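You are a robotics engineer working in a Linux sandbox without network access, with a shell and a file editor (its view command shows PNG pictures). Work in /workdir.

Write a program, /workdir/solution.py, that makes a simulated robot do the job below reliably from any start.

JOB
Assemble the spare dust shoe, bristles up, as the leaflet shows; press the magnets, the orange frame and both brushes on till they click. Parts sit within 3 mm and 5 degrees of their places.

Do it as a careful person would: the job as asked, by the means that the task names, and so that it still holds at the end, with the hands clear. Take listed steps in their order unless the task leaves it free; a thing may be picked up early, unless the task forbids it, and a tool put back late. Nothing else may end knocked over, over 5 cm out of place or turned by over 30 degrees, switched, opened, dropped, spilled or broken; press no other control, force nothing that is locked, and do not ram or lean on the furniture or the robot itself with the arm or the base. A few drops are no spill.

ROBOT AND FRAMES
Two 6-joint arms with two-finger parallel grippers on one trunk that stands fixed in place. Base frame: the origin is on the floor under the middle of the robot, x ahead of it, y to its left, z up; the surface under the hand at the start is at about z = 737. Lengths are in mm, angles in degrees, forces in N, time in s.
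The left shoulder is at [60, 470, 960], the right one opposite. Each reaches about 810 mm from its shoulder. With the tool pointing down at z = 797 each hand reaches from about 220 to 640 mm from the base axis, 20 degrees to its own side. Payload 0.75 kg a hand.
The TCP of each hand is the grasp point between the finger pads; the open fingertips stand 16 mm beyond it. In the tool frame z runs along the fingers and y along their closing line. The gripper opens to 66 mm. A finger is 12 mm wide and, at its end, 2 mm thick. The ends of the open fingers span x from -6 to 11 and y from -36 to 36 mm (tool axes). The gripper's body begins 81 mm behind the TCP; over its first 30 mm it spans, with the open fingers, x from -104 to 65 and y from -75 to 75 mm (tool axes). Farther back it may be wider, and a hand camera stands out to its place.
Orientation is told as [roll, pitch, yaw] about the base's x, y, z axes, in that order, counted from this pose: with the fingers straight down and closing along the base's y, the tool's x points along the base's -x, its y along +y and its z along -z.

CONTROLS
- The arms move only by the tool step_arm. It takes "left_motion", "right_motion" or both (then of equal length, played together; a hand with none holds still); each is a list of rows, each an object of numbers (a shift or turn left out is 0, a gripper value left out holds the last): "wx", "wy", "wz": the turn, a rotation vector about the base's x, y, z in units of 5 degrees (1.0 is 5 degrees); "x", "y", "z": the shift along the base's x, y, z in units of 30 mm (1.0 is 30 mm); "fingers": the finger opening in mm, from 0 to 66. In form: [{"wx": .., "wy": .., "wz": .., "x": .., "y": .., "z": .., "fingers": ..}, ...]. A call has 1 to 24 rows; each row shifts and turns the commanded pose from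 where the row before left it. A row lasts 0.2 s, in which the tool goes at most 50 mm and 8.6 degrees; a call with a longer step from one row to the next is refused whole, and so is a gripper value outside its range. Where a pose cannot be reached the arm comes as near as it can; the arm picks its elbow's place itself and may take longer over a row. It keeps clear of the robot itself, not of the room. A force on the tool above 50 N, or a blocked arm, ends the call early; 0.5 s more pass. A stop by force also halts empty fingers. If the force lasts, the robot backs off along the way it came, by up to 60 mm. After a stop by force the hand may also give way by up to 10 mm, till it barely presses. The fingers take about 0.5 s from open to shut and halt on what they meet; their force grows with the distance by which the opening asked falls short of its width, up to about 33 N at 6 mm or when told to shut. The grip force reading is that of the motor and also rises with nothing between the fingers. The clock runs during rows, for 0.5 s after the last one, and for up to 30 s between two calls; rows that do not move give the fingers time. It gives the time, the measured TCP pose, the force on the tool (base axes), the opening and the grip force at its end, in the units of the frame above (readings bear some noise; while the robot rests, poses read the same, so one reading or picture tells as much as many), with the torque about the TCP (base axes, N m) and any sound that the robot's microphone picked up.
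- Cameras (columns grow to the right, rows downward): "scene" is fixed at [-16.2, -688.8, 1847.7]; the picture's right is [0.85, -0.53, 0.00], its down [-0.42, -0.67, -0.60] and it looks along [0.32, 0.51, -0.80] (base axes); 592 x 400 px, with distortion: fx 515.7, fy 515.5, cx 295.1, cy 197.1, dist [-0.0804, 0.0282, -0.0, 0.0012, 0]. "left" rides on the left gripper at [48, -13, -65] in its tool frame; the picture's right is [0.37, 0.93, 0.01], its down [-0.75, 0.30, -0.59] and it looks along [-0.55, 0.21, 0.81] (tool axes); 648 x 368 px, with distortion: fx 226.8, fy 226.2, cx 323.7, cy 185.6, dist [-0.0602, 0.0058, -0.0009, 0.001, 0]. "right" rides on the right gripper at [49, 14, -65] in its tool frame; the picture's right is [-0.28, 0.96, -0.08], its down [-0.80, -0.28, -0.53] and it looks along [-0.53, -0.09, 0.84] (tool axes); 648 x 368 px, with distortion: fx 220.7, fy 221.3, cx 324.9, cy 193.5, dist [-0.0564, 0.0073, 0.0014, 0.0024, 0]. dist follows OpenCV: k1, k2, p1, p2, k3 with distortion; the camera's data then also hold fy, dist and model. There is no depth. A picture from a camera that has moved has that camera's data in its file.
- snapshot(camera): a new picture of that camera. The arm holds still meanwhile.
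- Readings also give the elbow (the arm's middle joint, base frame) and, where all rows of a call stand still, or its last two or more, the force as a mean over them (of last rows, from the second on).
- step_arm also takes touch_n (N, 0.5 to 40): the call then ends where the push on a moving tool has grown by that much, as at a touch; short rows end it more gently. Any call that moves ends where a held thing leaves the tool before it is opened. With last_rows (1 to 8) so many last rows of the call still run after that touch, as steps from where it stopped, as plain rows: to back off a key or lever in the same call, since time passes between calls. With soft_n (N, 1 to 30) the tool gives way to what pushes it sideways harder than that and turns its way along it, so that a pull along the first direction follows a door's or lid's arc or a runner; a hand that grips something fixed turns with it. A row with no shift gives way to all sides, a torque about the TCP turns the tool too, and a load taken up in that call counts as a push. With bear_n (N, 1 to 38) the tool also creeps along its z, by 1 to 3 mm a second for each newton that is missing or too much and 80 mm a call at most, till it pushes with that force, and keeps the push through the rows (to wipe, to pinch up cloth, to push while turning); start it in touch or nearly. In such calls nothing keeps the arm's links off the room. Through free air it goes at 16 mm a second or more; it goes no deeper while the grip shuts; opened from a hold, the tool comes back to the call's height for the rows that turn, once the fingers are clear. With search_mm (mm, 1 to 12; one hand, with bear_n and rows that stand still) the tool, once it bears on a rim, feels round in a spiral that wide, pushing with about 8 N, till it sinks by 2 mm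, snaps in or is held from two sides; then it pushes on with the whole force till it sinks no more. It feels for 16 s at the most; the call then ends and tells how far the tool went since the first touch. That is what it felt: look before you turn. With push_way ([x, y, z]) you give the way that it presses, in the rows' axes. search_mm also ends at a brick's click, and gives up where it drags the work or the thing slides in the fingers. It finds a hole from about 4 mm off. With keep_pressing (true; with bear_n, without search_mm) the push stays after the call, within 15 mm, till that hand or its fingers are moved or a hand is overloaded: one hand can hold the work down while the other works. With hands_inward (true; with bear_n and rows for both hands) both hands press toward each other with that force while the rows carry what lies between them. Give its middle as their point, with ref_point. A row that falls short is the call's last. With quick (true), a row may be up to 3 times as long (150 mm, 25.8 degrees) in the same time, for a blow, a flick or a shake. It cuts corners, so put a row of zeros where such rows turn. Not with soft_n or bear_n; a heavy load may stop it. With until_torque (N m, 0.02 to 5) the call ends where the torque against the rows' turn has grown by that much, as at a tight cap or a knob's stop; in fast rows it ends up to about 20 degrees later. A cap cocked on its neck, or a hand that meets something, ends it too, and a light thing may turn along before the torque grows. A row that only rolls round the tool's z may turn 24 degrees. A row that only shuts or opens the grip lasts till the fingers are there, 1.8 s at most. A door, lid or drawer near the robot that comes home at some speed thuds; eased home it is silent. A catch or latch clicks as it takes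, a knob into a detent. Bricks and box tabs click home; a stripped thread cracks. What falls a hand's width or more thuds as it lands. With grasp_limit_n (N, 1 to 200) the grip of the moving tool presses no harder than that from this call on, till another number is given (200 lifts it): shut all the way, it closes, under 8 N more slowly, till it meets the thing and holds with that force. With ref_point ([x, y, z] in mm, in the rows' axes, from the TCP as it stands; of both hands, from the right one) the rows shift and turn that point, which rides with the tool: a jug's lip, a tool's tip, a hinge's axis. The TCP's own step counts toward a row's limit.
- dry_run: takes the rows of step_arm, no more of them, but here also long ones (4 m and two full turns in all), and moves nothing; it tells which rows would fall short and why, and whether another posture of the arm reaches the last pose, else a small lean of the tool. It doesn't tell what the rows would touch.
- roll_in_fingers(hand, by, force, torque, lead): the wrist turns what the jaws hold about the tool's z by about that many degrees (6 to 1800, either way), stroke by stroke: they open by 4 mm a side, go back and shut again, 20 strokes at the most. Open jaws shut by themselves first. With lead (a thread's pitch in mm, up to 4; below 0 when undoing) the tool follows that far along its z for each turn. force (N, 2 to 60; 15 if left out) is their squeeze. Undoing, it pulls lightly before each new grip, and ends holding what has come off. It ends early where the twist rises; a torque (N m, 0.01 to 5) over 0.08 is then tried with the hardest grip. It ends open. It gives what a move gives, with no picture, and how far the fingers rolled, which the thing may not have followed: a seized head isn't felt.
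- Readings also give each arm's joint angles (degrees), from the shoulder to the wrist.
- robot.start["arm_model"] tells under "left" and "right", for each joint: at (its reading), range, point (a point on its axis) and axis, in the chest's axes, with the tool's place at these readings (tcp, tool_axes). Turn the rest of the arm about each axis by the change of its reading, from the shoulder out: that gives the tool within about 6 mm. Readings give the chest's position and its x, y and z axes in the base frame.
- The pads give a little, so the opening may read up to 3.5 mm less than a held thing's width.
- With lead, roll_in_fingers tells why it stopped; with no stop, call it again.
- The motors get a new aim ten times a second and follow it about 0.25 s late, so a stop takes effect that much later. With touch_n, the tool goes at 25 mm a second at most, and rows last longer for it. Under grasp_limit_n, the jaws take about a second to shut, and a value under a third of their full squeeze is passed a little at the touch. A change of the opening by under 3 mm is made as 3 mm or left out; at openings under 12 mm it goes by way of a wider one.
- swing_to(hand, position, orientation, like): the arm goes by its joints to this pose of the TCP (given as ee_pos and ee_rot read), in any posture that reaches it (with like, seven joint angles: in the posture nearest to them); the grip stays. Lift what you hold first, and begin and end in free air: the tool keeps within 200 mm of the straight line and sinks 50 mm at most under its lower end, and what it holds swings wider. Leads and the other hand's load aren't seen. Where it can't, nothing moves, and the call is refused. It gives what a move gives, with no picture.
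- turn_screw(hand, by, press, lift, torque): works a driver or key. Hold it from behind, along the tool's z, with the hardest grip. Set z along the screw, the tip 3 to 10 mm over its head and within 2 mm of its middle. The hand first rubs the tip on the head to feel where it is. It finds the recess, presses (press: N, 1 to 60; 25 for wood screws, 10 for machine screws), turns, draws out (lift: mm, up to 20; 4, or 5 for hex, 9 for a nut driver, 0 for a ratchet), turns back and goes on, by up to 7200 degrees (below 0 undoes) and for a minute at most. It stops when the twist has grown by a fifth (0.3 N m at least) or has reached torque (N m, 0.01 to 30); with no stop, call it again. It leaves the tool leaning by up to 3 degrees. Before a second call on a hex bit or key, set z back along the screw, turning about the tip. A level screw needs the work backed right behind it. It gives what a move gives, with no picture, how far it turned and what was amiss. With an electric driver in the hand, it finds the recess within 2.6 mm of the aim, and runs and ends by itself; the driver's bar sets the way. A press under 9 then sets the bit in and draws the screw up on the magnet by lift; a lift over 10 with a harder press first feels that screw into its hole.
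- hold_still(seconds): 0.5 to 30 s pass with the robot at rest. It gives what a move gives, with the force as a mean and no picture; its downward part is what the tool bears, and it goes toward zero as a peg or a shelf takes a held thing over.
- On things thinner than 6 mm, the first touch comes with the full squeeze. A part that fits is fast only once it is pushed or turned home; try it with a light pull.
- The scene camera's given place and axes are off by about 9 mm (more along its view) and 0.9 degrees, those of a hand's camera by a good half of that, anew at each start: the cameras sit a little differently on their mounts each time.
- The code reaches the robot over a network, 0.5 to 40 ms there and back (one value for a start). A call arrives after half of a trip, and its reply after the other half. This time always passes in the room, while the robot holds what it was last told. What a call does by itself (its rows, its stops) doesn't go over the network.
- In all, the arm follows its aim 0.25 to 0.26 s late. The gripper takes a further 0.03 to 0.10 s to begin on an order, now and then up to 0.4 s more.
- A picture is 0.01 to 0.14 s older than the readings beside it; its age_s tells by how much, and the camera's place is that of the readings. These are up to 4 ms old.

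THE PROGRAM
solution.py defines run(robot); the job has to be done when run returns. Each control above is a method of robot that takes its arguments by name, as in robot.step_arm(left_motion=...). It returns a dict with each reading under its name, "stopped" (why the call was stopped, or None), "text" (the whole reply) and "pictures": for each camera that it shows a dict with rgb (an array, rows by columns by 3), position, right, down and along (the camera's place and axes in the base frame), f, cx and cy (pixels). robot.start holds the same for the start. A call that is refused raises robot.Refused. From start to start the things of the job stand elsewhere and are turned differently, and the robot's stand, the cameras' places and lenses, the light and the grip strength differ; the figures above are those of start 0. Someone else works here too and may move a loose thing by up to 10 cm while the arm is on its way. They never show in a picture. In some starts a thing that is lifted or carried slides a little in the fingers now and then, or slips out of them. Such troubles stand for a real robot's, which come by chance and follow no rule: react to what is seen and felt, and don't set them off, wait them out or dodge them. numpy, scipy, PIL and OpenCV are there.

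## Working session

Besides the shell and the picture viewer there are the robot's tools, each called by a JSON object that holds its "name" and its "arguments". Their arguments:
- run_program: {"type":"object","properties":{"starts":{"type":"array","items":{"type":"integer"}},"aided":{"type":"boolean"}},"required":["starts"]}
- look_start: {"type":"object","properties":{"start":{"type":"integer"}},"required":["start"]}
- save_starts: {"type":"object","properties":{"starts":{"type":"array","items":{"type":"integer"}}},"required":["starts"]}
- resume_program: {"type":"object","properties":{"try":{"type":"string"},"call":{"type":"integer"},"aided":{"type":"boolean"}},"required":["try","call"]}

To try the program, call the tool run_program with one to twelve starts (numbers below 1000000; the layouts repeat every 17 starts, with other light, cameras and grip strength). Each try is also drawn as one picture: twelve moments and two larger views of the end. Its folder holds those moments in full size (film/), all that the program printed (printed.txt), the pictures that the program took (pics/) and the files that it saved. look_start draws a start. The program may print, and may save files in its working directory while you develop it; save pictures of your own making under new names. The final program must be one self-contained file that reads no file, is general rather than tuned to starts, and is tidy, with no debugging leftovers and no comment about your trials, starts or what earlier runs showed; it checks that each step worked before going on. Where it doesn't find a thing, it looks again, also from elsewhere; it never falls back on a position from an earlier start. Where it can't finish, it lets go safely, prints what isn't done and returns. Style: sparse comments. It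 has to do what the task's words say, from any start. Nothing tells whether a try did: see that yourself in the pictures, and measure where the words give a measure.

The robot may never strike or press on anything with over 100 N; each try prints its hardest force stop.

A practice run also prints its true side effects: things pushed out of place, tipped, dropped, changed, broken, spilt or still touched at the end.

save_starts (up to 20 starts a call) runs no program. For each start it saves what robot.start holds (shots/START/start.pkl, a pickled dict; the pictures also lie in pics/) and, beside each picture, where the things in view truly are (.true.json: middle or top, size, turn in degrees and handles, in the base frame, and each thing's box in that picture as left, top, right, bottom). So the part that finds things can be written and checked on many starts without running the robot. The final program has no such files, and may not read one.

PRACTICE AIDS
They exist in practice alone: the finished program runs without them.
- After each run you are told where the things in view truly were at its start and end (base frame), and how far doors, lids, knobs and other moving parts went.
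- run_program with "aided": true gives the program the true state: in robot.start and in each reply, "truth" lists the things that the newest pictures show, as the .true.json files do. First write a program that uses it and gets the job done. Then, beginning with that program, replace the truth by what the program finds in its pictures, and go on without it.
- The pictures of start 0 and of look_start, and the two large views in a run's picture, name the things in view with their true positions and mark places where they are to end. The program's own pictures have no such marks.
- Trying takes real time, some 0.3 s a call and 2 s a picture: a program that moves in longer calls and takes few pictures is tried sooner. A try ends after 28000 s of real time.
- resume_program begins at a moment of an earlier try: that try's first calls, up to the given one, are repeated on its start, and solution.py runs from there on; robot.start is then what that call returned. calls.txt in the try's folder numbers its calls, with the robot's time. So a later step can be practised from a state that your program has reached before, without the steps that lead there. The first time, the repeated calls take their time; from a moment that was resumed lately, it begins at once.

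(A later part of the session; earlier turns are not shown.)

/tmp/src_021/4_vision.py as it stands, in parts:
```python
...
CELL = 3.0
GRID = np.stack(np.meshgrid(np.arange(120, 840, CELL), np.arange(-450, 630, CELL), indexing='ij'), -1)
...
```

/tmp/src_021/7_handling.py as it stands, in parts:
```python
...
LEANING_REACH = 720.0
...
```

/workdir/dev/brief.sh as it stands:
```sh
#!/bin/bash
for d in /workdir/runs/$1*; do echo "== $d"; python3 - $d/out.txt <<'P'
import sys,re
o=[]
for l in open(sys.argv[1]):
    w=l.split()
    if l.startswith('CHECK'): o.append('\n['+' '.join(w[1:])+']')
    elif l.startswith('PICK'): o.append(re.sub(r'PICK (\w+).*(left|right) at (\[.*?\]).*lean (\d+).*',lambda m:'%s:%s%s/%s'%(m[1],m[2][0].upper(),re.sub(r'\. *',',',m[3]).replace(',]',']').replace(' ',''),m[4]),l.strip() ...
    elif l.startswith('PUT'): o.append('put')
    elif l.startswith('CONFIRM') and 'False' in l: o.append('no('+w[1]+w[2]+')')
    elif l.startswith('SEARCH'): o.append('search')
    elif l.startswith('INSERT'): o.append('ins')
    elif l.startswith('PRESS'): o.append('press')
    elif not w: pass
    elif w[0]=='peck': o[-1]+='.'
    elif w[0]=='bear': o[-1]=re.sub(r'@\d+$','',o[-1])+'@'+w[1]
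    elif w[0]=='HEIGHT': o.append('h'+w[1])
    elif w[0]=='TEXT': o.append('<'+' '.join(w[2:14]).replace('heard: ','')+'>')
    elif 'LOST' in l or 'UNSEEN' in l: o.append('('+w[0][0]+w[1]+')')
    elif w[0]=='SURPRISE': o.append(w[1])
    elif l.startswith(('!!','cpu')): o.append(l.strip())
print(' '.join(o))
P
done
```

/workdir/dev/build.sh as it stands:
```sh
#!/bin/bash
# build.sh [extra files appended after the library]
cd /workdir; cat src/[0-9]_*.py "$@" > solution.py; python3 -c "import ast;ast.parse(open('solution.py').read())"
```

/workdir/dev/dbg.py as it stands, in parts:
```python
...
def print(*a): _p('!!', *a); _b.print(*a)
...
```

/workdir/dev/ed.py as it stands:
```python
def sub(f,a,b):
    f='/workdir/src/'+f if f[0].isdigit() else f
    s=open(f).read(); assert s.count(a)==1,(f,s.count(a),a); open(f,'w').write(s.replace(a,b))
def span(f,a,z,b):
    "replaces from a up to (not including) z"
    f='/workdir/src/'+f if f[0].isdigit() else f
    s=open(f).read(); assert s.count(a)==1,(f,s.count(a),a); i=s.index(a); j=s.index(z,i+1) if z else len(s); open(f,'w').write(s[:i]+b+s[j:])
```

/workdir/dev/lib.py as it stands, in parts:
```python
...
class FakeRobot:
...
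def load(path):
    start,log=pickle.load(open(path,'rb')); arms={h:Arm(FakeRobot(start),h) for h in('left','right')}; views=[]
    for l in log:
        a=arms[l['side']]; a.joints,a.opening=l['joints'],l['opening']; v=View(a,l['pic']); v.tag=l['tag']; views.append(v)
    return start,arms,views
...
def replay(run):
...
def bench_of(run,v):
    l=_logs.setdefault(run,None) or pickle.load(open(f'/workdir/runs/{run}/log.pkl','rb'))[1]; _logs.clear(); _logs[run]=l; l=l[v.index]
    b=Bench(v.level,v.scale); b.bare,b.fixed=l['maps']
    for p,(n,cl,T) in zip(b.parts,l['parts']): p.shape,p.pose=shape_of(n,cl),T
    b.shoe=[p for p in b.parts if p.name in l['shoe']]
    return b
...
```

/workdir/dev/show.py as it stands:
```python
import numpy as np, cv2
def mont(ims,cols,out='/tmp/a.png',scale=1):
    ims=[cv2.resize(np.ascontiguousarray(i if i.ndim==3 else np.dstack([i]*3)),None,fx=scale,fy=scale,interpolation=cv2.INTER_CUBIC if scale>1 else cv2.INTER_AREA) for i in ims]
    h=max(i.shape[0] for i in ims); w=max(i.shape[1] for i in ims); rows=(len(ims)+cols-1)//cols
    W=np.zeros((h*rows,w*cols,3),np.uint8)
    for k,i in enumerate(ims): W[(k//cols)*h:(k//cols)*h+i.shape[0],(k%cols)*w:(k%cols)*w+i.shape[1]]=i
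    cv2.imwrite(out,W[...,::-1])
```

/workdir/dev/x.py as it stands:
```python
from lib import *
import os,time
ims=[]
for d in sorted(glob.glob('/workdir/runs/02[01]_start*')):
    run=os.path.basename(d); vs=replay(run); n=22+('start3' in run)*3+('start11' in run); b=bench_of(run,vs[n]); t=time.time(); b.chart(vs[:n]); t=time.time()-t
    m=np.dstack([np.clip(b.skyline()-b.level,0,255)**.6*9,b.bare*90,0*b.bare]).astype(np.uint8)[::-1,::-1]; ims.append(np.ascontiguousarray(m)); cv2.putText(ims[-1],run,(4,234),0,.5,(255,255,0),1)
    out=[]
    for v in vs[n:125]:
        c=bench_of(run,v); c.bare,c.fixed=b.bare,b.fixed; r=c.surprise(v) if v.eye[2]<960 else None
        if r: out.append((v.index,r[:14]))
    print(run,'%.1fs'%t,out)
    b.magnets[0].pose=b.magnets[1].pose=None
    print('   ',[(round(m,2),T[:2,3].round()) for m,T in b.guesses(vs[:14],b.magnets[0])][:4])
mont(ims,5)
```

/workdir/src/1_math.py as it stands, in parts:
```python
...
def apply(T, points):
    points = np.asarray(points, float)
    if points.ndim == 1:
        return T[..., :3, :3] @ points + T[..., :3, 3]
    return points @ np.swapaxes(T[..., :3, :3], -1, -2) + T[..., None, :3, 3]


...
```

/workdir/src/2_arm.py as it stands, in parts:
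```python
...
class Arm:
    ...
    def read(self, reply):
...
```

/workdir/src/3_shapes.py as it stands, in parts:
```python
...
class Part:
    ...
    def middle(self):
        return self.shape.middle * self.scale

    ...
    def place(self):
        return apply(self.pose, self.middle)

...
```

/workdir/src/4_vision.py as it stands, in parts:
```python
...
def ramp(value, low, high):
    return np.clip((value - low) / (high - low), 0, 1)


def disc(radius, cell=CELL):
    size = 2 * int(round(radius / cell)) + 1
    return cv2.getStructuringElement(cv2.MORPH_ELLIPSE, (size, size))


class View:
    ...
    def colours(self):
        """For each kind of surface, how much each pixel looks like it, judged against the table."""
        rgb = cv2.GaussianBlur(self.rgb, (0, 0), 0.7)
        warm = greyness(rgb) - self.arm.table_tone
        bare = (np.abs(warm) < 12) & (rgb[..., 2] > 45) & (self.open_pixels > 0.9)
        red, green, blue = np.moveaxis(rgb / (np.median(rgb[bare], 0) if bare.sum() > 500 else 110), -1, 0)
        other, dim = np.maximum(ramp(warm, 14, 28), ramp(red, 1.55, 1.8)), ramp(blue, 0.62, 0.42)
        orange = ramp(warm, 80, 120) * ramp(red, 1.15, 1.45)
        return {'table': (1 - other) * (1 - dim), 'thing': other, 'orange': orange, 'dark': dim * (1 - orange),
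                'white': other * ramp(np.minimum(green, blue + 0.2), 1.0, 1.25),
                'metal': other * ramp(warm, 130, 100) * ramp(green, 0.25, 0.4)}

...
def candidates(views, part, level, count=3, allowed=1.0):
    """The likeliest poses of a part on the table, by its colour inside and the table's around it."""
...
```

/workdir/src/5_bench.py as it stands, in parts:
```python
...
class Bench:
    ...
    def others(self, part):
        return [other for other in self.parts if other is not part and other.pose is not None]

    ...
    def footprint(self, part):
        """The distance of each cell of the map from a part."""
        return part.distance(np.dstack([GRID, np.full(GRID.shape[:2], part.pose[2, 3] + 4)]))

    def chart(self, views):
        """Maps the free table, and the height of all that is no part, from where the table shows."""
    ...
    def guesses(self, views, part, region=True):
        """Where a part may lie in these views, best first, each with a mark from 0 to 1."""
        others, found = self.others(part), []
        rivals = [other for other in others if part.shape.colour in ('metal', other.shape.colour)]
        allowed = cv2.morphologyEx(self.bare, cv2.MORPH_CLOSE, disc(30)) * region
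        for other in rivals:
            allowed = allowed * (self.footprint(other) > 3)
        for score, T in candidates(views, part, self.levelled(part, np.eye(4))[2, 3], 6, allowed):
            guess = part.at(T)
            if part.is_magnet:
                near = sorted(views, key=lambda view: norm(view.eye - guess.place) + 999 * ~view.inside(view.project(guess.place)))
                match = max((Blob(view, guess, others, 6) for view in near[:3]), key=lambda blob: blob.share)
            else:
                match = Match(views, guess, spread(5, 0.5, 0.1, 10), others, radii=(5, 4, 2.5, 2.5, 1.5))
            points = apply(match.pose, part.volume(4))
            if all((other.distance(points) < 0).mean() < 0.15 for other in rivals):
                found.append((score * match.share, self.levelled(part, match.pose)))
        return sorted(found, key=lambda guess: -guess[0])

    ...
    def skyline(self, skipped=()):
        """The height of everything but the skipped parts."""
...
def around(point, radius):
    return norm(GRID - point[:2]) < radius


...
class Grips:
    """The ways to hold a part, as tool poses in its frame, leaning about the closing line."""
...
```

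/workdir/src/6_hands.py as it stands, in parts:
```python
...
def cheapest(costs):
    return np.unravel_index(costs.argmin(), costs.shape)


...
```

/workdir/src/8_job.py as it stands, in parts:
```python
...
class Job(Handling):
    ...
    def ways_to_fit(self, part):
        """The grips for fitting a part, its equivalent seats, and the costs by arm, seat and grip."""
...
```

View /tmp/a.png

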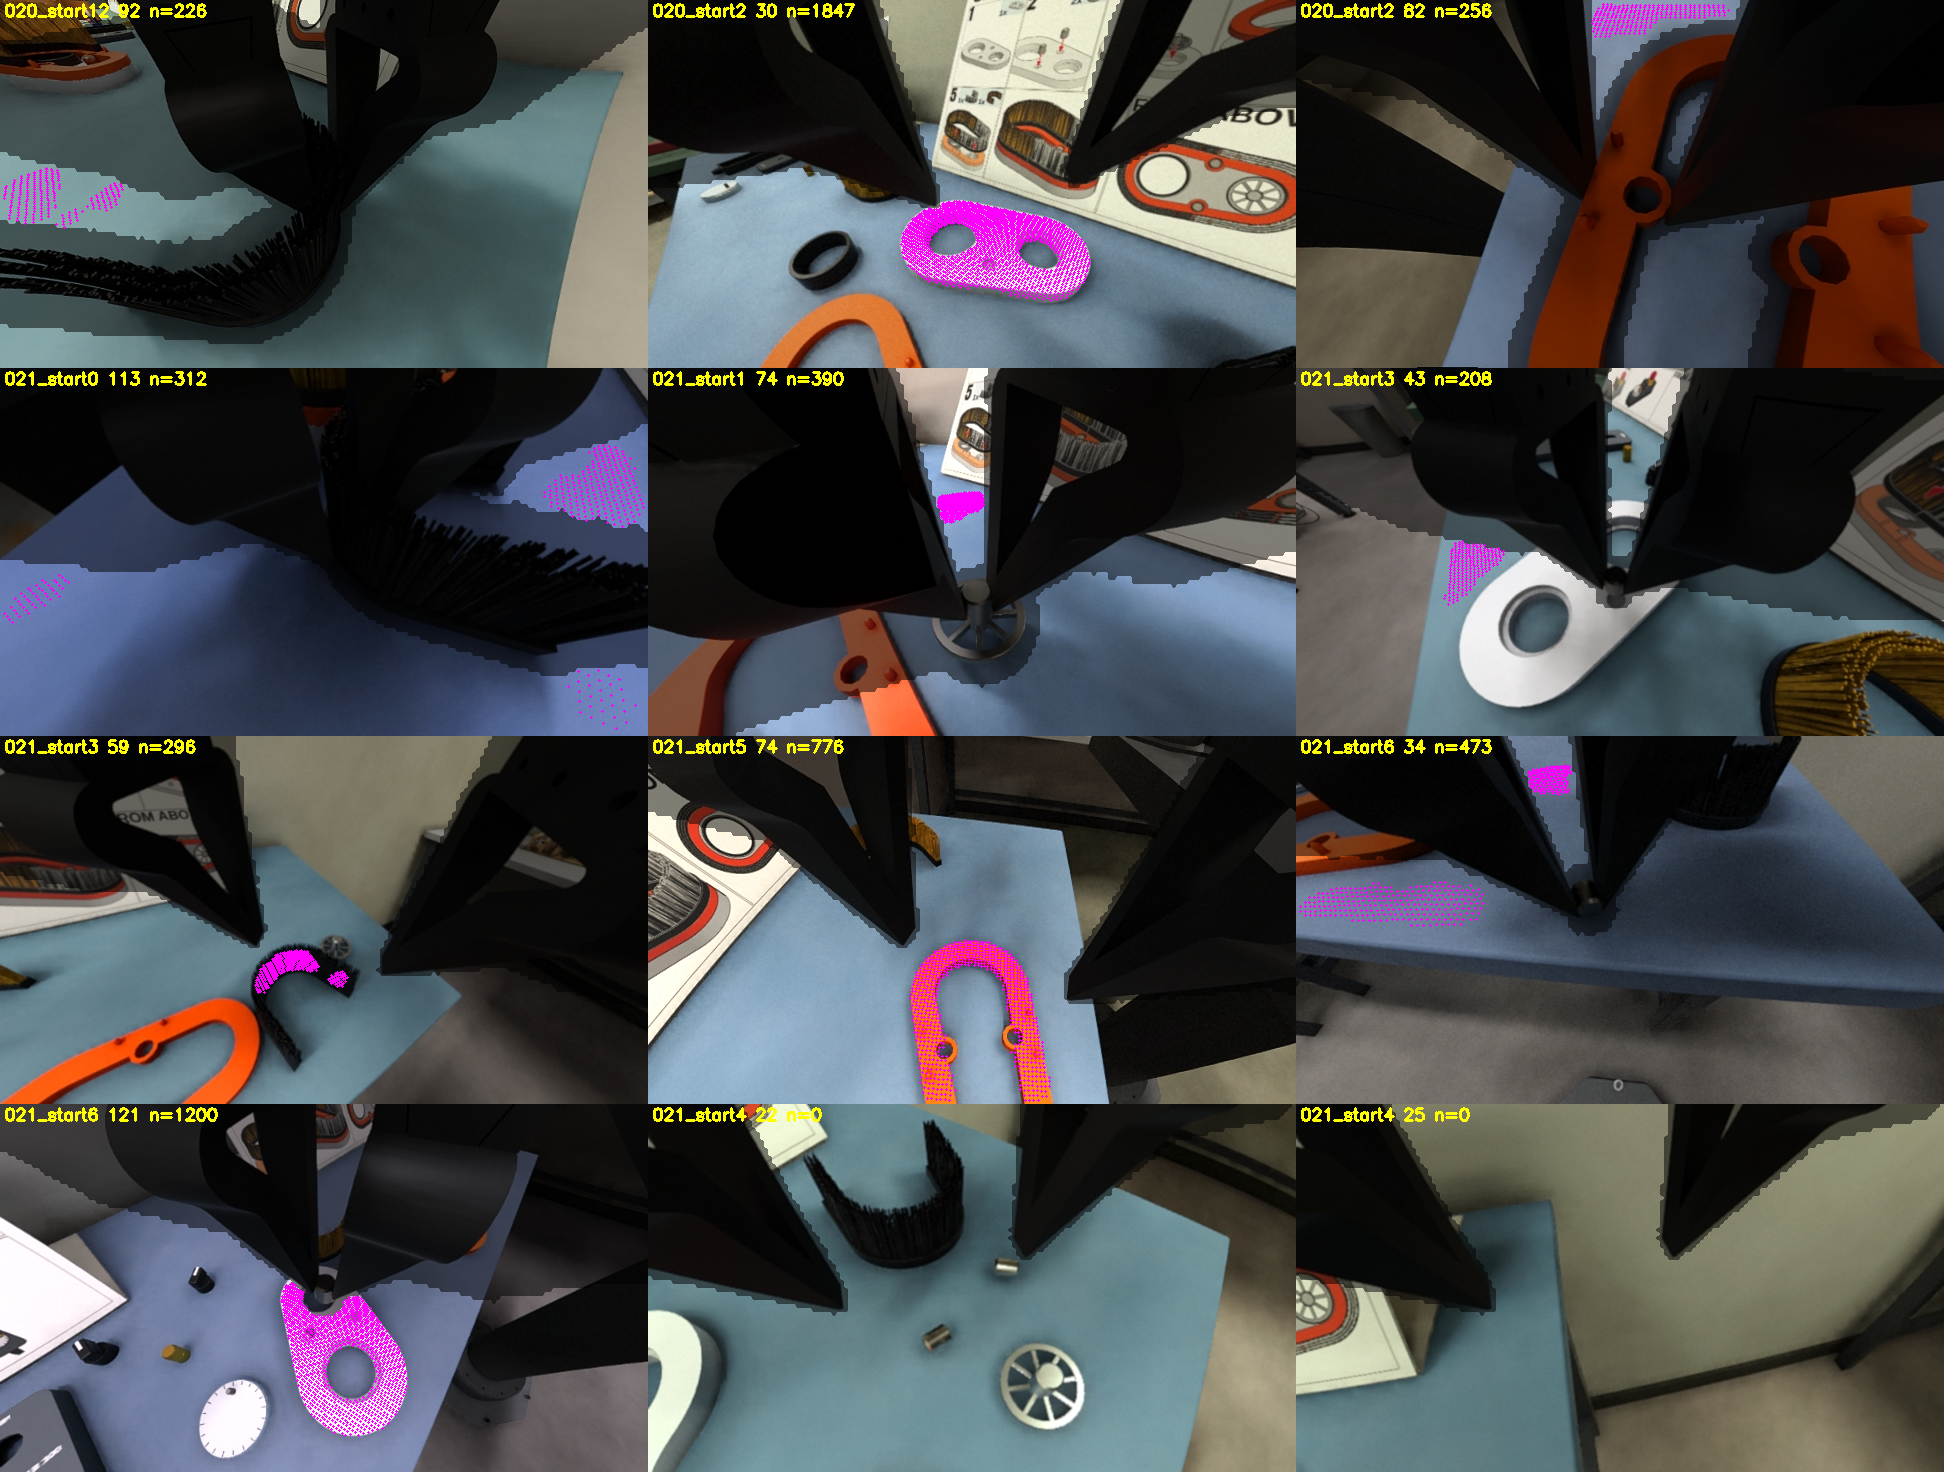

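```bash
cd /workdir/dev && python3 - <<'E'
from ed import *
sub('4_vision.py',"'thing': other,","'thing': ramp(warm, 14, 28),")
E
cat > y.py <<'E'
from lib import *
import os,time
for d in sorted(glob.glob('/workdir/runs/02[01]_start*')):
    run=os.path.basename(d); vs=replay(run); n=22+('start3' in run)*3+('start11' in run); b=bench_of(run,vs[n])
    true=[m.place[:2].round() for m in b.magnets if m.pose is not None]
    b.magnets[0].pose=b.magnets[1].pose=None; b.chart(vs[:14])
    part=b.magnets[0]; allowed=cv2.morphologyEx(b.bare, cv2.MORPH_CLOSE, disc(30))
    for o in b.others(part): allowed=allowed*(b.footprint(o)>3)
    print(run,true); t=time.time()
    print('   ',[(round(float(m),2),T[:2,3].round().tolist()) for m,T in candidates(vs[:14],part,b.level,8,allowed)])
    print('   ',[(round(float(m),2),T[:2,3].round().tolist()) for m,T in b.guesses(vs[:14],b.magnets[0])][:4], time.time()-t)
E
python3 y.py
```

```text
020_start10 [array([389., -98.]), array([ 340., -229.])]
    [(0.76, [390.0, -96.0]), (0.76, [339.0, -228.0]), (0.67, [444.0, 471.0]), (0.63, [264.0, 405.0]), (0.61, [234.0, 507.0]), (0.58, [243.0, 414.0]), (0.58, [474.0, 249.0]), (0.54, [471.0, 468.0])]
    [(0.71, [340.0, -228.0]), (0.66, [389.0, -97.0]), (0.0, [444.0, 471.0]), (0.0, [264.0, 405.0])] 0.8935489654541016
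020_start12 [array([478., 200.]), array([ 335., -164.])]
    [(0.74, [477.0, 198.0]), (0.74, [594.0, 489.0]), (0.72, [342.0, 462.0]), (0.61, [537.0, -102.0]), (0.6, [615.0, 486.0]), (0.6, [360.0, 471.0]), (0.59, [333.0, -162.0]), (0.59, [351.0, 621.0])]
    [(0.67, [477.0, 200.0]), (0.0, [594.0, 489.0]), (0.0, [342.0, 462.0]), (0.0, [537.0, -102.0])] 0.7841260433197021
020_start2 [array([ 423., -209.]), array([348.,  14.])]
    [(0.73, [666.0, 414.0]), (0.69, [423.0, -207.0]), (0.68, [393.0, 447.0]), (0.61, [414.0, 453.0]), (0.59, [477.0, 489.0]), (0.59, [666.0, 435.0]), (0.58, [348.0, 15.0]), (0.58, [669.0, 123.0])]
    [(0.64, [423.0, -208.0]), (0.0, [666.0, 414.0]), (0.0, [393.0, 447.0]), (0.0, [414.0, 453.0])] 0.7918920516967773
021_start0 [array([ 518., -187.]), array([ 680., -235.])]
    [(0.68, [678.0, -231.0]), (0.67, [576.0, 417.0]), (0.67, [516.0, -186.0]), (0.66, [777.0, -294.0]), (0.59, [576.0, -153.0]), (0.58, [780.0, -273.0]), (0.57, [564.0, 252.0]), (0.56, [369.0, 501.0])]
    [(0.62, [681.0, -233.0]), (0.6, [516.0, -187.0]), (0.0, [576.0, 417.0]), (0.0, [777.0, -294.0])] 0.8459694385528564
021_start1 [array([394., -58.]), array([442., -78.])]
    [(0.77, [393.0, -57.0]), (0.74, [441.0, -78.0]), (0.68, [801.0, 372.0]), (0.68, [801.0, 393.0]), (0.67, [384.0, 471.0]), (0.66, [798.0, 351.0]), (0.66, [801.0, 414.0]), (0.65, [618.0, 492.0])]
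    [(0.7, [394.0, -58.0]), (0.69, [440.0, -77.0]), (0.0, [801.0, 372.0]), (0.0, [801.0, 393.0])] 1.077852487564087
021_start11 [array([ 439., -112.]), array([422., -47.])]
    [(0.75, [657.0, 501.0]), (0.7, [411.0, 513.0]), (0.69, [420.0, -45.0]), (0.69, [438.0, -108.0]), (0.65, [663.0, -39.0]), (0.61, [474.0, 570.0]), (0.59, [396.0, 528.0]), (0.59, [657.0, 90.0])]
    [(0.65, [421.0, -45.0]), (0.64, [439.0, -111.0]), (0.0, [657.0, 501.0]), (0.0, [411.0, 513.0])] 0.831923246383667
021_start3 [array([353.,  -5.]), array([ 620., -100.])]
    [(0.95, [837.0, -195.0]), (0.88, [837.0, -174.0]), (0.78, [837.0, -153.0]), (0.75, [681.0, 519.0]), (0.74, [495.0, 528.0]), (0.71, [354.0, -3.0]), (0.65, [774.0, 507.0]), (0.65, [741.0, 510.0])]
    [(0.65, [353.0, -5.0]), (0.0, [837.0, -195.0]), (0.0, [837.0, -174.0]), (0.0, [837.0, -153.0])] 0.8389122486114502
021_start4 [array([369., -80.])]
    [(0.77, [369.0, -78.0]), (0.75, [369.0, -15.0]), (0.75, [264.0, 540.0]), (0.65, [282.0, 552.0]), (0.63, [507.0, 546.0]), (0.62, [246.0, 552.0]), (0.59, [549.0, 543.0]), (0.59, [579.0, -81.0])]
    [(0.72, [369.0, -79.0]), (0.69, [370.0, -15.0]), (0.0, [264.0, 540.0]), (0.0, [282.0, 552.0])] 1.0294232368469238
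021_start5 [array([ 351., -132.]), array([ 488., -190.])]
    [(0.77, [672.0, 507.0]), (0.71, [423.0, 540.0]), (0.65, [351.0, -132.0]), (0.61, [441.0, 549.0]), (0.61, [705.0, 501.0]), (0.6, [726.0, 501.0]), (0.6, [486.0, -186.0]), (0.6, [663.0, 267.0])]
    [(0.61, [351.0, -132.0]), (0.0, [672.0, 507.0]), (0.0, [423.0, 540.0]), (0.0, [441.0, 549.0])] 0.851409912109375
021_start6 [array([349., -29.]), array([465., -24.])]
    [(0.82, [708.0, 507.0]), (0.73, [729.0, 501.0]), (0.72, [504.0, 504.0]), (0.71, [837.0, 486.0]), (0.7, [807.0, 489.0]), (0.7, [837.0, -201.0]), (0.69, [786.0, 492.0]), (0.69, [750.0, 498.0])]
    [(0.0, [708.0, 507.0]), (0.0, [729.0, 501.0]), (0.0, [504.0, 504.0]), (0.0, [837.0, 486.0])] 0.6899290084838867
```

```bash
cd /workdir/dev && python3 - <<'E'
from ed import *
sub('5_bench.py',"np.eye(4))[2, 3], 6, allowed)","np.eye(4))[2, 3], 6 + 20 * part.is_magnet, allowed)")
E
python3 x.py; cd .. ; dev/build.sh dev/dbg.py
```

```text
020_start10 3.7s []
    [(np.float64(0.71), array([ 340., -228.])), (np.float64(0.66), array([389., -97.])), (np.float32(0.0), array([444., 471.])), (np.float32(0.0), array([264., 405.]))]
020_start12 3.8s []
    [(np.float64(0.67), array([477., 200.])), (np.float64(0.55), array([ 335., -164.])), (np.float32(0.0), array([594., 489.])), (np.float32(0.0), array([342., 462.]))]
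020_start2 3.4s [(30, 'something stan')]
    [(np.float64(0.64), array([ 423., -208.])), (np.float64(0.53), array([348.,  14.])), (np.float32(0.0), array([666., 414.])), (np.float32(0.0), array([393., 447.]))]
021_start0 3.2s []
    [(np.float64(0.62), array([ 681., -233.])), (np.float64(0.6), array([ 516., -187.])), (np.float32(0.0), array([576., 417.])), (np.float32(0.0), array([ 777., -294.]))]
021_start1 3.4s []
    [(np.float64(0.7), array([394., -58.])), (np.float64(0.69), array([440., -77.])), (np.float32(0.0), array([801., 372.])), (np.float32(0.0), array([801., 393.]))]
021_start11 3.3s []
    [(np.float64(0.65), array([421., -45.])), (np.float64(0.64), array([ 439., -111.])), (np.float32(0.0), array([657., 501.])), (np.float32(0.0), array([411., 513.]))]
021_start3 3.6s [(59, 'something stan')]
    [(np.float64(0.65), array([353.,  -5.])), (np.float32(0.0), array([ 837., -195.])), (np.float32(0.0), array([ 837., -174.])), (np.float32(0.0), array([ 837., -153.]))]
021_start4 3.3s []
    [(np.float64(0.72), array([369., -79.])), (np.float64(0.69), array([370., -15.])), (np.float32(0.0), array([264., 540.])), (np.float32(0.0), array([282., 552.]))]
021_start5 3.8s [(74, 'something stan')]
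    [(np.float64(0.61), array([ 351., -132.])), (np.float64(0.54), array([ 488., -188.])), (np.float32(0.0), array([672., 507.])), (np.float32(0.0), array([423., 540.]))]
021_start6 3.2s [(121, 'something stan')]
    [(np.float64(0.62), array([466., -24.])), (np.float64(0.56), array([349., -27.])), (np.float32(0.0), array([708., 507.])), (np.float32(0.0), array([729., 501.]))]
```

{"name": "run_program", "arguments": {"starts": [4,6,12,7], "aided": true}}

```text
start 4: the program ran to its end; ended at 1202 s after 691 calls; force stops 0; side effects: none; picture: runs/022_start4/film.png
truly, at the start (base frame, mm): dust shoe body middle [461.0, 158.0, 747.0], turned -78.0 degrees; spindle collar middle [274.0, 334.0, 750.0], turned 48.0 degrees; hose grille middle [321.0, -35.0, 749.0], turned -176.0 degrees; magnet plug middle [377.0, -17.0, 745.0], turned -13.0 degrees; magnet plug middle [377.0, -80.0, 745.0], turned 122.0 degrees; brush frame middle [317.0, 127.0, 747.0], turned -94.0 degrees; wide brush middle [421.0, 383.0, 761.0], turned 88.0 degrees; narrow brush middle [458.0, -68.0, 761.0], turned 162.0 degrees; selector knob middle [500.0, 500.0, 751.0], turned -46.0 degrees; selector knob middle [437.0, 524.0, 751.0], turned -105.0 degrees; crank handle middle [417.0, 574.0, 750.0], turned -124.0 degrees; jog wheel middle [271.0, 561.0, 751.0], turned -102.0 degrees; front shell middle [337.0, 650.0, 746.0], turned -89.0 degrees; leaflet middle [658.0, 130.0, 872.0], turned -83.0 degrees; leaflet middle [583.0, 767.0, 872.0], turned -83.0 degrees
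truly, at the end (base frame, mm): dust shoe body middle [403.0, 218.0, 747.0], turned -55.0 degrees; spindle collar middle [381.0, 250.0, 754.0], turned -97.0 degrees; hose grille middle [432.0, 178.0, 759.0], turned -11.0 degrees; magnet plug middle [384.0, 196.0, 756.0], turned -100.0 degrees; magnet plug middle [430.0, 229.0, 756.0], turned 62.0 degrees; brush frame middle [403.0, 218.0, 763.0], turned -55.0 degrees; wide brush middle [379.0, 253.0, 787.0], turned -55.0 degrees; narrow brush middle [432.0, 178.0, 787.0], turned -55.0 degrees; jog wheel middle [271.0, 561.0, 751.0], turned -102.0 degrees; selector knob middle [437.0, 524.0, 751.0], turned -105.0 degrees; front shell middle [337.0, 650.0, 746.0], turned -89.0 degrees; selector knob middle [500.0, 500.0, 751.0], turned -46.0 degrees; controller case middle [342.0, 749.0, 750.0], turned -83.0 degrees; leaflet middle [583.0, 767.0, 872.0], turned -83.0 degrees
Trying again: the narrow brush has moved.
Trying again: the narrow brush is not where it was.
Trying again: the narrow brush is not where it was.
Trying again: the narrow brush is not where it was.
Trying again: no free way for the right hand.
The dust shoe is assembled.

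start 6: the program ran to its end; ended at 976 s after 600 calls; force stops 0; side effects: none; picture: runs/022_start6/film.png
truly, at the start (base frame, mm): dust shoe body middle [545.0, 104.0, 750.0], turned -92.0 degrees; spindle collar middle [573.0, -66.0, 752.0], turned -9.0 degrees; hose grille middle [484.0, 333.0, 752.0], turned -2.0 degrees; magnet plug middle [467.0, -34.0, 748.0], turned -167.0 degrees; magnet plug middle [350.0, -36.0, 748.0], turned 116.0 degrees; brush frame middle [423.0, 138.0, 750.0], turned -89.0 degrees; wide brush middle [589.0, 299.0, 763.0], turned -82.0 degrees; narrow brush middle [449.0, -115.0, 763.0], turned 157.0 degrees; jog wheel middle [521.0, 511.0, 754.0], turned -43.0 degrees; crank handle middle [608.0, 506.0, 753.0], turned -59.0 degrees; selector knob middle [658.0, 436.0, 754.0], turned -147.0 degrees; front shell middle [594.0, 625.0, 749.0], turned -96.0 degrees; leaflet middle [773.0, 47.0, 875.0], turned -97.0 degrees; selector knob middle [678.0, 548.0, 754.0], turned -94.0 degrees
truly, at the end (base frame, mm): dust shoe body middle [465.0, 335.0, 750.0], turned 54.0 degrees; spindle collar middle [443.0, 305.0, 756.0], turned -44.0 degrees; hose grille middle [493.0, 373.0, 762.0], turned -81.0 degrees; magnet plug middle [447.0, 356.0, 759.0], turned -133.0 degrees; magnet plug middle [490.0, 325.0, 759.0], turned -149.0 degrees; brush frame middle [465.0, 335.0, 765.0], turned 54.0 degrees; wide brush middle [441.0, 302.0, 788.0], turned 54.0 degrees; narrow brush middle [449.0, -115.0, 763.0], turned 157.0 degrees; jog wheel middle [521.0, 511.0, 754.0], turned -43.0 degrees; crank handle middle [608.0, 506.0, 753.0], turned -59.0 degrees; front shell middle [594.0, 625.0, 749.0], turned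 -96.0 degrees; selector knob middle [658.0, 436.0, 754.0], turned -147.0 degrees
Trying again: the hands cannot get at the narrow brush.
Trying again: the hands cannot get at the narrow brush.
Trying again: the hands cannot get at the narrow brush.
Trying again: the hands cannot get at the narrow brush.
Trying again: the hands cannot get at the narrow brush.
Trying again: the hands cannot get at the narrow brush.
Trying again: the hands cannot get at the narrow brush.
Trying again: the hands cannot get at the narrow brush.
Trying again: the hands cannot get at the narrow brush.
Trying again: the hands cannot get at the narrow brush.
Stopped: the hands cannot get at the narrow brush. Not fitted: narrow brush.

start 12: the program ran to its end; ended at 941 s after 551 calls; force stops 0; side effects: none; picture: runs/022_start12/film.png
truly, at the start (base frame, mm): dust shoe body middle [425.0, 59.0, 754.0], turned -85.0 degrees; spindle collar middle [433.0, 383.0, 757.0], turned 68.0 degrees; hose grille middle [290.0, -46.0, 756.0], turned 4.0 degrees; magnet plug middle [331.0, -162.0, 752.0], turned 116.0 degrees; magnet plug middle [473.0, 202.0, 752.0], turned -138.0 degrees; brush frame middle [300.0, 94.0, 754.0], turned -90.0 degrees; wide brush middle [362.0, 289.0, 768.0], turned 40.0 degrees; narrow brush middle [396.0, -121.0, 768.0], turned -60.0 degrees; jog wheel middle [341.0, 484.0, 757.0], turned -72.0 degrees; selector knob middle [500.0, 479.0, 757.0], turned -111.0 degrees; crank handle middle [506.0, 546.0, 756.0], turned -39.0 degrees; selector knob middle [547.0, 515.0, 757.0], turned -48.0 degrees; leaflet middle [644.0, 98.0, 878.0], turned -94.0 degrees; front shell middle [419.0, 634.0, 752.0], turned -99.0 degrees; controller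 case middle [416.0, 728.0, 756.0], turned -96.0 degrees
truly, at the end (base frame, mm): dust shoe body middle [441.0, 203.0, 754.0], turned 87.0 degrees; spindle collar middle [439.0, 164.0, 761.0], turned -25.0 degrees; hose grille middle [444.0, 251.0, 766.0], turned 87.0 degrees; magnet plug middle [469.0, 208.0, 764.0], turned 62.0 degrees; magnet plug middle [414.0, 211.0, 763.0], turned 28.0 degrees; brush frame middle [441.0, 203.0, 770.0], turned 86.0 degrees; wide brush middle [438.0, 161.0, 794.0], turned 86.0 degrees; narrow brush middle [445.0, 251.0, 794.0], turned 86.0 degrees; jog wheel middle [341.0, 484.0, 757.0], turned -72.0 degrees; front shell middle [419.0, 634.0, 752.0], turned -99.0 degrees; selector knob middle [500.0, 479.0, 757.0], turned -111.0 degrees; crank handle middle [506.0, 546.0, 756.0], turned -39.0 degrees; selector knob middle [547.0, 515.0, 757.0], turned -48.0 degrees; controller case middle [416.0, 728.0, 756.0], turned -96.0 degrees
Trying again: the frame has moved.
The dust shoe is assembled.

start 7: the program ran to its end; ended at 1026 s after 602 calls; force stops 0; side effects: none; picture: runs/022_start7/film.png
truly, at the start (base frame, mm): dust shoe body middle [496.0, 67.0, 738.0], turned -124.0 degrees; spindle collar middle [351.0, -149.0, 741.0], turned 66.0 degrees; hose grille middle [334.0, 257.0, 741.0], turned 145.0 degrees; magnet plug middle [291.0, -102.0, 736.0], turned -11.0 degrees; magnet plug middle [264.0, -7.0, 736.0], turned -145.0 degrees; brush frame middle [347.0, 28.0, 739.0], turned 96.0 degrees; wide brush middle [489.0, -164.0, 752.0], turned 34.0 degrees; narrow brush middle [456.0, 268.0, 752.0], turned 44.0 degrees; selector knob middle [551.0, 401.0, 742.0], turned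 -114.0 degrees; leaflet middle [699.0, 63.0, 863.0], turned -93.0 degrees; crank handle middle [424.0, 528.0, 741.0], turned -80.0 degrees; jog wheel middle [343.0, 547.0, 742.0], turned -134.0 degrees
truly, at the end (base frame, mm): dust shoe body middle [433.0, 403.0, 738.0], turned 151.0 degrees; spindle collar middle [467.0, 384.0, 745.0], turned 16.0 degrees; brush frame middle [433.0, 403.0, 756.0], turned 152.0 degrees; wide brush middle [489.0, -164.0, 752.0], turned 34.0 degrees; narrow brush middle [456.0, 268.0, 752.0], turned 44.0 degrees; crank handle middle [424.0, 528.0, 741.0], turned -80.0 degrees; selector knob middle [534.0, 511.0, 742.0], turned -65.0 degrees; front shell middle [493.0, 609.0, 737.0], turned -94.0 degrees; selector knob middle [551.0, 401.0, 742.0], turned -114.0 degrees
Trying again: the collar has moved.
Trying again: the hands cannot get at the wide brush.
Trying again: the hands cannot get at the wide brush.
Trying again: the hands cannot get at the wide brush.
Trying again: the hands cannot get at the wide brush.
Trying again: the hands cannot get at the wide brush.
Trying again: the hands cannot get at the wide brush.
Trying again: the hands cannot get at the wide brush.
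Trying again: the hands cannot get at the wide brush.
Trying again: the hands cannot get at the wide brush.
Trying again: the hands cannot get at the wide brush.
Stopped: the hands cannot get at the wide brush. Not fitted: wide brush, narrow brush.
```

```bash
cd /workdir && dev/brief.sh 022 | cut -c1-900 | grep -v "^\[recover [0-9]*\] !! Trying again: the hands"; cat dev/state.sh; ls runs/022_start6 runs/022_start7
```

```text
== /workdir/runs/022_start12

[first magnet 77 level 744.2 scale 0.985] frame:L[304,92]/12 (t#23) #23 !! Trying again: the frame has moved. 
[recover 86] wide:L[370,288]/0 (h#35) put first:L[478,199]/24 put body:L[429,56]/12 put first:L[513,345]/34 put first:L[483,348]/0 ins..@8 press <snap> h1.6 
[second magnet 238] second:R[334,-165]/0 put second:L[348,-60]/44 put second:L[399,81]/0 ins. <snap> <pop>@8 
[collar 302] collar:L[438,380]/0 (t#64) ins.@8 press@8 h1.3 
[grille 343] grille:L[293,-47]/0 ins.@8 press@8 h1.8 
[frame 384] frame:L[313,121]/0 ins.@8 press (t#82)@17 <snap, pop>@24 h1.7 
[wide brush 428] wide:L[336,366]/0 ins (t#86) (t#86).@8 press (t#88) (t#88)@17 <snap>@24 h-13.9 
[narrow brush 477] narrow:R[401,-126]/12 put narrow:L[324,24]/0 ins..@8 press@24 <snap>@30 h-14.1 !! The dust shoe is assembled. cpu 69
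== /workdir/runs/022_start4

[first magnet 81 level 737.1 scale 0.996] frame:L[309,128]/0 #23 !! Trying again: the narrow brush has moved. 
[recover 91] no(#30narrow) wide:L[414,387]/12 put frame:L[309,128]/12 put body:L[454,158]/12 put first:R[369,-80]/12 put first:L[351,27]/34 put first:L[390,117]/0 ins.@8 press <snap> h1.0 
[second magnet 262] second:L[370,-16]/34 put second:L[420,84]/0 ins. <snap>@8 
[collar 309] collar:L[267,335]/0 ins.@8 press@8 h1.0 
[grille 350] grille:L[312,-34]/0 ins.@8 press@8 h0.8 
[frame 394] frame:L[591,453]/12 put frame:L[450,57]/0 ins. <snap>@8 
[wide brush 448] wide:L[324,456]/0 ins.@8 press@8 <snap>@17 h-17.0 
[narrow brush 496] narrow:R[515,-127]/24 (t#94) !! Trying again: the narrow brush is not where it was. 
[recover 504] narrow:R[514,-127]/24 (t#102) !! Trying again: the narrow brush is not where it was. 
[recover 535] narrow:R[514,-127]/12 (t#110) !! Trying again: the narrow brush is not where it was. 
[recover 565] narrow:R[514,-127]/0 put !! Trying again: no free way for the right hand. put 
[recover 613] narrow:L[381,30]/0 ins.....@8 press (t#135) (t#136)@8 <snap>@17 h-13.5 !! The dust shoe is assembled. cpu 88
== /workdir/runs/022_start6

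[first magnet 76 level 740.6 scale 0.953] grille:L[477,342]/0 put body:L[541,114]/24 put first:L[466,-25]/34 put first:L[423,168]/0 ins. <snap>@8 
[second magnet 160] second:R[348,-29]/0 put second:L[387,-15]/44 put second:L[513,165]/0 ins. <snap>@8 
[collar 226] collar:R[572,-56]/24 put collar:L[396,15]/0 ins.@8 press@8 h-0.1 
[grille 284] grille:L[507,234]/0 ins.@8 press@8 h-0.9 
[frame 319] frame:L[419,146]/0 ins..@8 press@17 <snap>@24 h-0.6 
[wide brush 359] wide:L[583,306]/0 ins.@8 press@24 <snap>@30 h-15.4 
[narrow brush 407] !! Trying again: the hands cannot get at the narrow brush. 
== /workdir/runs/022_start7

[first magnet 77 level 729.6 scale 0.986] body:L[494,70]/0 put first:R[291,-100]/12 put first:L[450,-36]/44 put first:L[384,186]/0 ins.. <snap>@8 
[second magnet 166] second:L[263,-6]/36 put second:L[363,192]/34 put second:L[495,180]/0 ins.. <snap>@8 
[collar 229] collar:R[350,-146]/24 put collar:L[435,30]/0 (t#51) #51 !! Trying again: the collar has moved. 
[recover 260] collar:L[476,60]/12 ins.@8 press@8 h0.5 
[grille 327] grille:L[330,259]/0 ins.@8 press@8 h0.5 
[frame 366] frame:L[345,30]/0 ins (t#75) (t#76).@8 press <pop> <snap>@8 h1.7 
[wide brush 409] !! Trying again: the hands cannot get at the wide brush. 
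#!/bin/bash
# state.sh checkpoint-file [parts] : builds solution.py that goes on from the checkpoint
(echo -n "_STATE = '"; cat "$1"; echo "'"; echo "_COUNT = ${2:-9}"; echo "_RECOVER = 'recover' in '$1'") > /tmp/state.py
/workdir/dev/build.sh dev/dbg.py /tmp/state.py
runs/022_start6:
calls.txt
cp_160_secondmagnet.z
cp_226_collar.z
cp_284_grille.z
cp_319_frame.z
cp_359_widebrush.z
cp_407_narrowbrush.z
cp_409_recover.z
cp_430_recover.z
cp_451_recover.z
cp_472_recover.z
cp_493_recover.z
cp_514_recover.z
cp_535_recover.z
cp_556_recover.z
cp_577_recover.z
cp_76_firstmagnet.z
film
film.png
log.pkl
moves.pkl
out.txt
pics
printed.txt
solution.py

runs/022_start7:
calls.txt
cp_166_secondmagnet.z
cp_229_collar.z
cp_260_recover.z
cp_327_grille.z
cp_366_frame.z
cp_409_widebrush.z
cp_411_recover.z
cp_432_recover.z
cp_453_recover.z
cp_474_recover.z
cp_495_recover.z
cp_516_recover.z
cp_537_recover.z
cp_558_recover.z
cp_579_recover.z
cp_77_firstmagnet.z
film
film.png
log.pkl
moves.pkl
out.txt
pics
printed.txt
solution.py
```

```bash
cd /workdir/dev && cat >> lib.py <<'E'
def job_of(run,cp):
    import base64,zlib,io
    robot=FakeRobot(pickle.load(open(f'/workdir/runs/{run}/log.pkl','rb'))[0])
    class U(pickle.Unpickler):
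        def persistent_load(s,k): return robot if k=='ROBOT' else None if k=='VIEW' else globals()[k[1:]]
    return U(io.BytesIO(zlib.decompress(base64.b64decode(open(glob.glob(f'/workdir/runs/{run}/cp_{cp}_*')[0]).read())))).load()[1]
def mapim(b,sc=2,pts=()):
    m=np.dstack([np.clip(b.skyline()-b.level,0,255)**.6*9,b.bare*90,0*b.bare]).astype(np.uint8)
    for p in pts: i,j=np.rint((p[:2]-GRID[0,0])/CELL).astype(int); m[i,j]=255
    return cv2.resize(np.ascontiguousarray(m[::-1,::-1]),None,fx=sc,fy=sc,interpolation=0)
E
cat > y.py <<'E'
from lib import *
ims=[]
for run,cp,i in (('022_start6',407,1),('022_start7',409,0)):
    self=job_of(run,cp); b=self.bench; part=b.brushes[i]
    grips,seats,costs=self.ways_to_fit(part); using=costs.min(1)
    print('using'); print(using[0].reshape(-1,14).round(1)); print(using[1].min())
    direct=self.costs(grips,[part.pose],[part])[:,0]; print('take',direct.min(1))
    within=around(self.arms[cheapest(using)[0]].shoulder, LEANING_REACH + part.middle[0])
    spots=b.spots(part,600,within)
    later=(self.costs(grips, spots, [part], using < using.min() + 2.5) + using[:, None]).min((0, 2)); print(len(spots),np.isfinite(later).sum(),later.min())
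    g=Grips(b,part); taking=self.costs(g,[part.pose],[part]); print('taking',np.isfinite(taking).sum(1))
    c=taking+self.costs(g,spots,[part],np.isfinite(taking)); ok=np.isfinite(c.min((0,2))); print(ok.sum(),(ok&np.isfinite(later)).sum())
    P=apply(spots,part.middle)
    ims+=[mapim(b,2,P[np.isfinite(later)]),mapim(b,2,P[ok])]
mont(ims,2)
E
rm -f /tmp/a.png; python3 y.py
```

```text
using
[[2.8 3.2 3.3 4.  4.8 5.9 5.7 2.3 3.1 3.3 4.1 inf 5.1 inf]
 [2.3 3.2 4.2 4.1 3.9 5.3 4.9 2.5 3.3 2.9 4.2 inf 5.8 inf]
 [3.1 2.7 3.4 3.6 3.8 4.7 5.1 2.8 3.3 3.2 4.4 4.4 4.9 inf]
 [2.1 2.7 3.3 3.6 4.  4.7 4.9 3.  3.5 3.5 4.3 4.2 5.3 inf]
 [2.1 3.6 3.3 3.3 4.4 4.7 5.6 2.9 4.2 3.5 4.6 4.2 5.9 inf]
 [2.3 4.  3.4 3.5 inf 4.7 inf 3.9 3.6 inf inf inf inf inf]
 [2.3 3.5 3.5 3.4 inf 4.5 inf inf inf inf inf inf inf inf]
 [2.3 3.2 2.8 3.5 inf 4.4 inf 3.4 4.  4.2 inf inf inf inf]
 [2.7 2.7 2.6 3.6 inf 4.3 inf 3.2 4.1 4.7 5.3 5.2 6.6 6.2]]
inf
take [inf inf]
600 471 2.17116812085241
taking [[0 0 0 0 0 0 0 0 0 0 0 0 0 0 0 0 0 0 0 0 0 0 0 0 0 0 0 0 0 0 0 0 0 0 0 0 0 0 0 0 0 0 0 0 0 0 0 0 0 0 0 0 0 0 0 0 0 0 0 0 0 0 0 0 0 0 0 0 0 0 0 0 0 0 0 0 0 0 0 0 0 0 0 0 0 0 0 0 0 0 0 0 0 0 0 0 0 0
  0 0 0 0 0 0 0 0 0 0 0 0 0 0 0 0 0 0 0 0 0 0 0 0 0 0 0 0 0 0 0 0 0 0 0 0 0 0 0 0 0 0 0 0 0 0 0 0 0 0 0 0 0 0 0 0 0 0 0 0 0 0 0 0 0 0 0 0 0 0 0 0 0 0 0 0 0 0 0 0 0 0 0 0 0 0 0 0 0 0 0 0 0 0 0 0 0 0
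  0 0 0 0 0 0 0 0 0 0 0 0 0 0]
 [0 0 0 0 0 0 0 0 0 0 0 0 0 0 0 0 0 0 0 0 0 0 0 0 0 0 0 0 0 0 0 0 0 0 0 0 0 0 0 0 0 0 0 0 0 0 0 0 0 0 0 0 0 0 0 0 0 0 0 0 0 0 0 0 0 0 0 0 0 0 0 0 0 0 0 0 0 0 0 0 0 0 0 0 0 0 0 0 0 0 0 0 0 0 0 0 0 0
  0 0 0 0 0 0 0 0 0 0 0 0 0 0 0 0 0 0 0 0 0 0 0 0 0 0 0 0 0 0 0 0 0 0 0 0 0 0 0 0 0 0 0 0 0 0 0 0 0 0 0 0 0 0 0 0 0 0 0 0 0 0 0 0 0 0 0 0 0 0 0 0 0 0 0 0 0 0 0 0 0 0 0 0 0 0 0 0 0 0 0 0 0 0 0 0 0 0
  0 0 0 0 0 0 0 0 0 0 0 0 0 0]]
0 0
using
[[inf inf inf inf 5.5 inf inf inf inf inf 4.3 inf 4.8 inf]
 [2.4 inf 3.3 inf 5.4 inf 5.9 2.8 3.1 4.4 3.8 inf 4.3 inf]
 [2.3 3.  3.3 3.8 5.2 inf 5.9 2.6 4.1 3.7 3.6 4.5 4.9 inf]
 [2.6 2.8 4.4 3.7 5.2 4.6 6.  3.3 3.1 3.4 3.8 4.4 4.8 inf]
 [3.4 3.9 4.5 3.9 5.3 4.5 6.3 2.4 3.1 4.  3.8 4.  4.9 inf]
 [3.6 3.9 4.4 4.3 5.5 4.8 6.7 2.5 3.1 4.2 3.8 4.8 5.  inf]
 [3.  3.4 3.7 4.3 5.8 4.9 7.7 2.5 3.3 3.3 4.3 4.9 5.3 inf]
 [3.  3.9 3.8 3.8 5.9 5.1 8.1 2.7 3.2 3.4 4.6 4.9 5.9 5.8]
 [3.  3.6 4.  4.5 5.5 5.5 7.3 3.3 4.1 4.  5.1 5.  6.8 5.8]]
inf
take [inf inf]
600 547 2.3746377004538384
taking [[0 0 0 0 0 0 0 0 0 0 0 0 0 0 0 0 0 0 0 0 0 0 0 0 0 0 0 0 0 0 0 0 0 0 0 0 0 0 0 0 0 0 0 0 0 0 0 0 0 0 0 0 0 0 0 0 0 0 0 0 0 0 0 0 0 0 0 0 0 0 0 0 0 0 0 0 0 0 0 0 0 0 0 0 0 0 0 0 0 0 0 0 0 0 0 0 0 0
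  0 0 0 0 0 0 0 0 0 0 0 0 0 0 0 0 0 0 0 0 0 0 0 0 0 0 0 0 0 0 0 0 0 0 0 0 0 0 0 0 0 0 0 0 0 0 0 0 0 0 0 0 0 0 0 0 0 0 0 0 0 0 0 0 0 0 0 0 0 0 0 0 0 0 0 0 0 0 0 0 0 0 0 0 0 0 0 0 0 0 0 0 0 0 0 0 0 0
  0 0 0 0 0 0 0 0 0 0 0 0 0 0]
 [0 0 0 0 0 0 0 0 0 0 0 0 0 0 0 0 0 0 0 0 0 0 0 0 0 0 0 0 0 0 0 0 0 0 0 0 0 0 0 0 0 0 0 0 0 0 0 0 0 0 0 0 0 0 0 0 0 0 0 0 0 0 0 0 0 0 0 0 0 0 0 0 0 0 0 0 0 0 0 0 0 0 0 0 0 0 0 0 0 0 0 0 0 0 0 0 0 0
  0 0 0 0 0 0 0 0 0 0 0 0 0 0 0 0 0 0 0 0 0 0 0 0 0 0 0 0 0 0 0 0 0 0 0 0 0 0 0 0 0 0 0 0 0 0 0 0 0 0 0 0 0 0 0 0 0 0 0 0 0 0 0 0 0 0 0 0 0 0 0 0 0 0 0 0 0 0 0 0 0 0 0 0 0 0 0 0 0 0 0 0 0 0 0 0 0 0
  0 0 0 0 0 0 0 0 0 0 0 0 0 0]]
0 0
```

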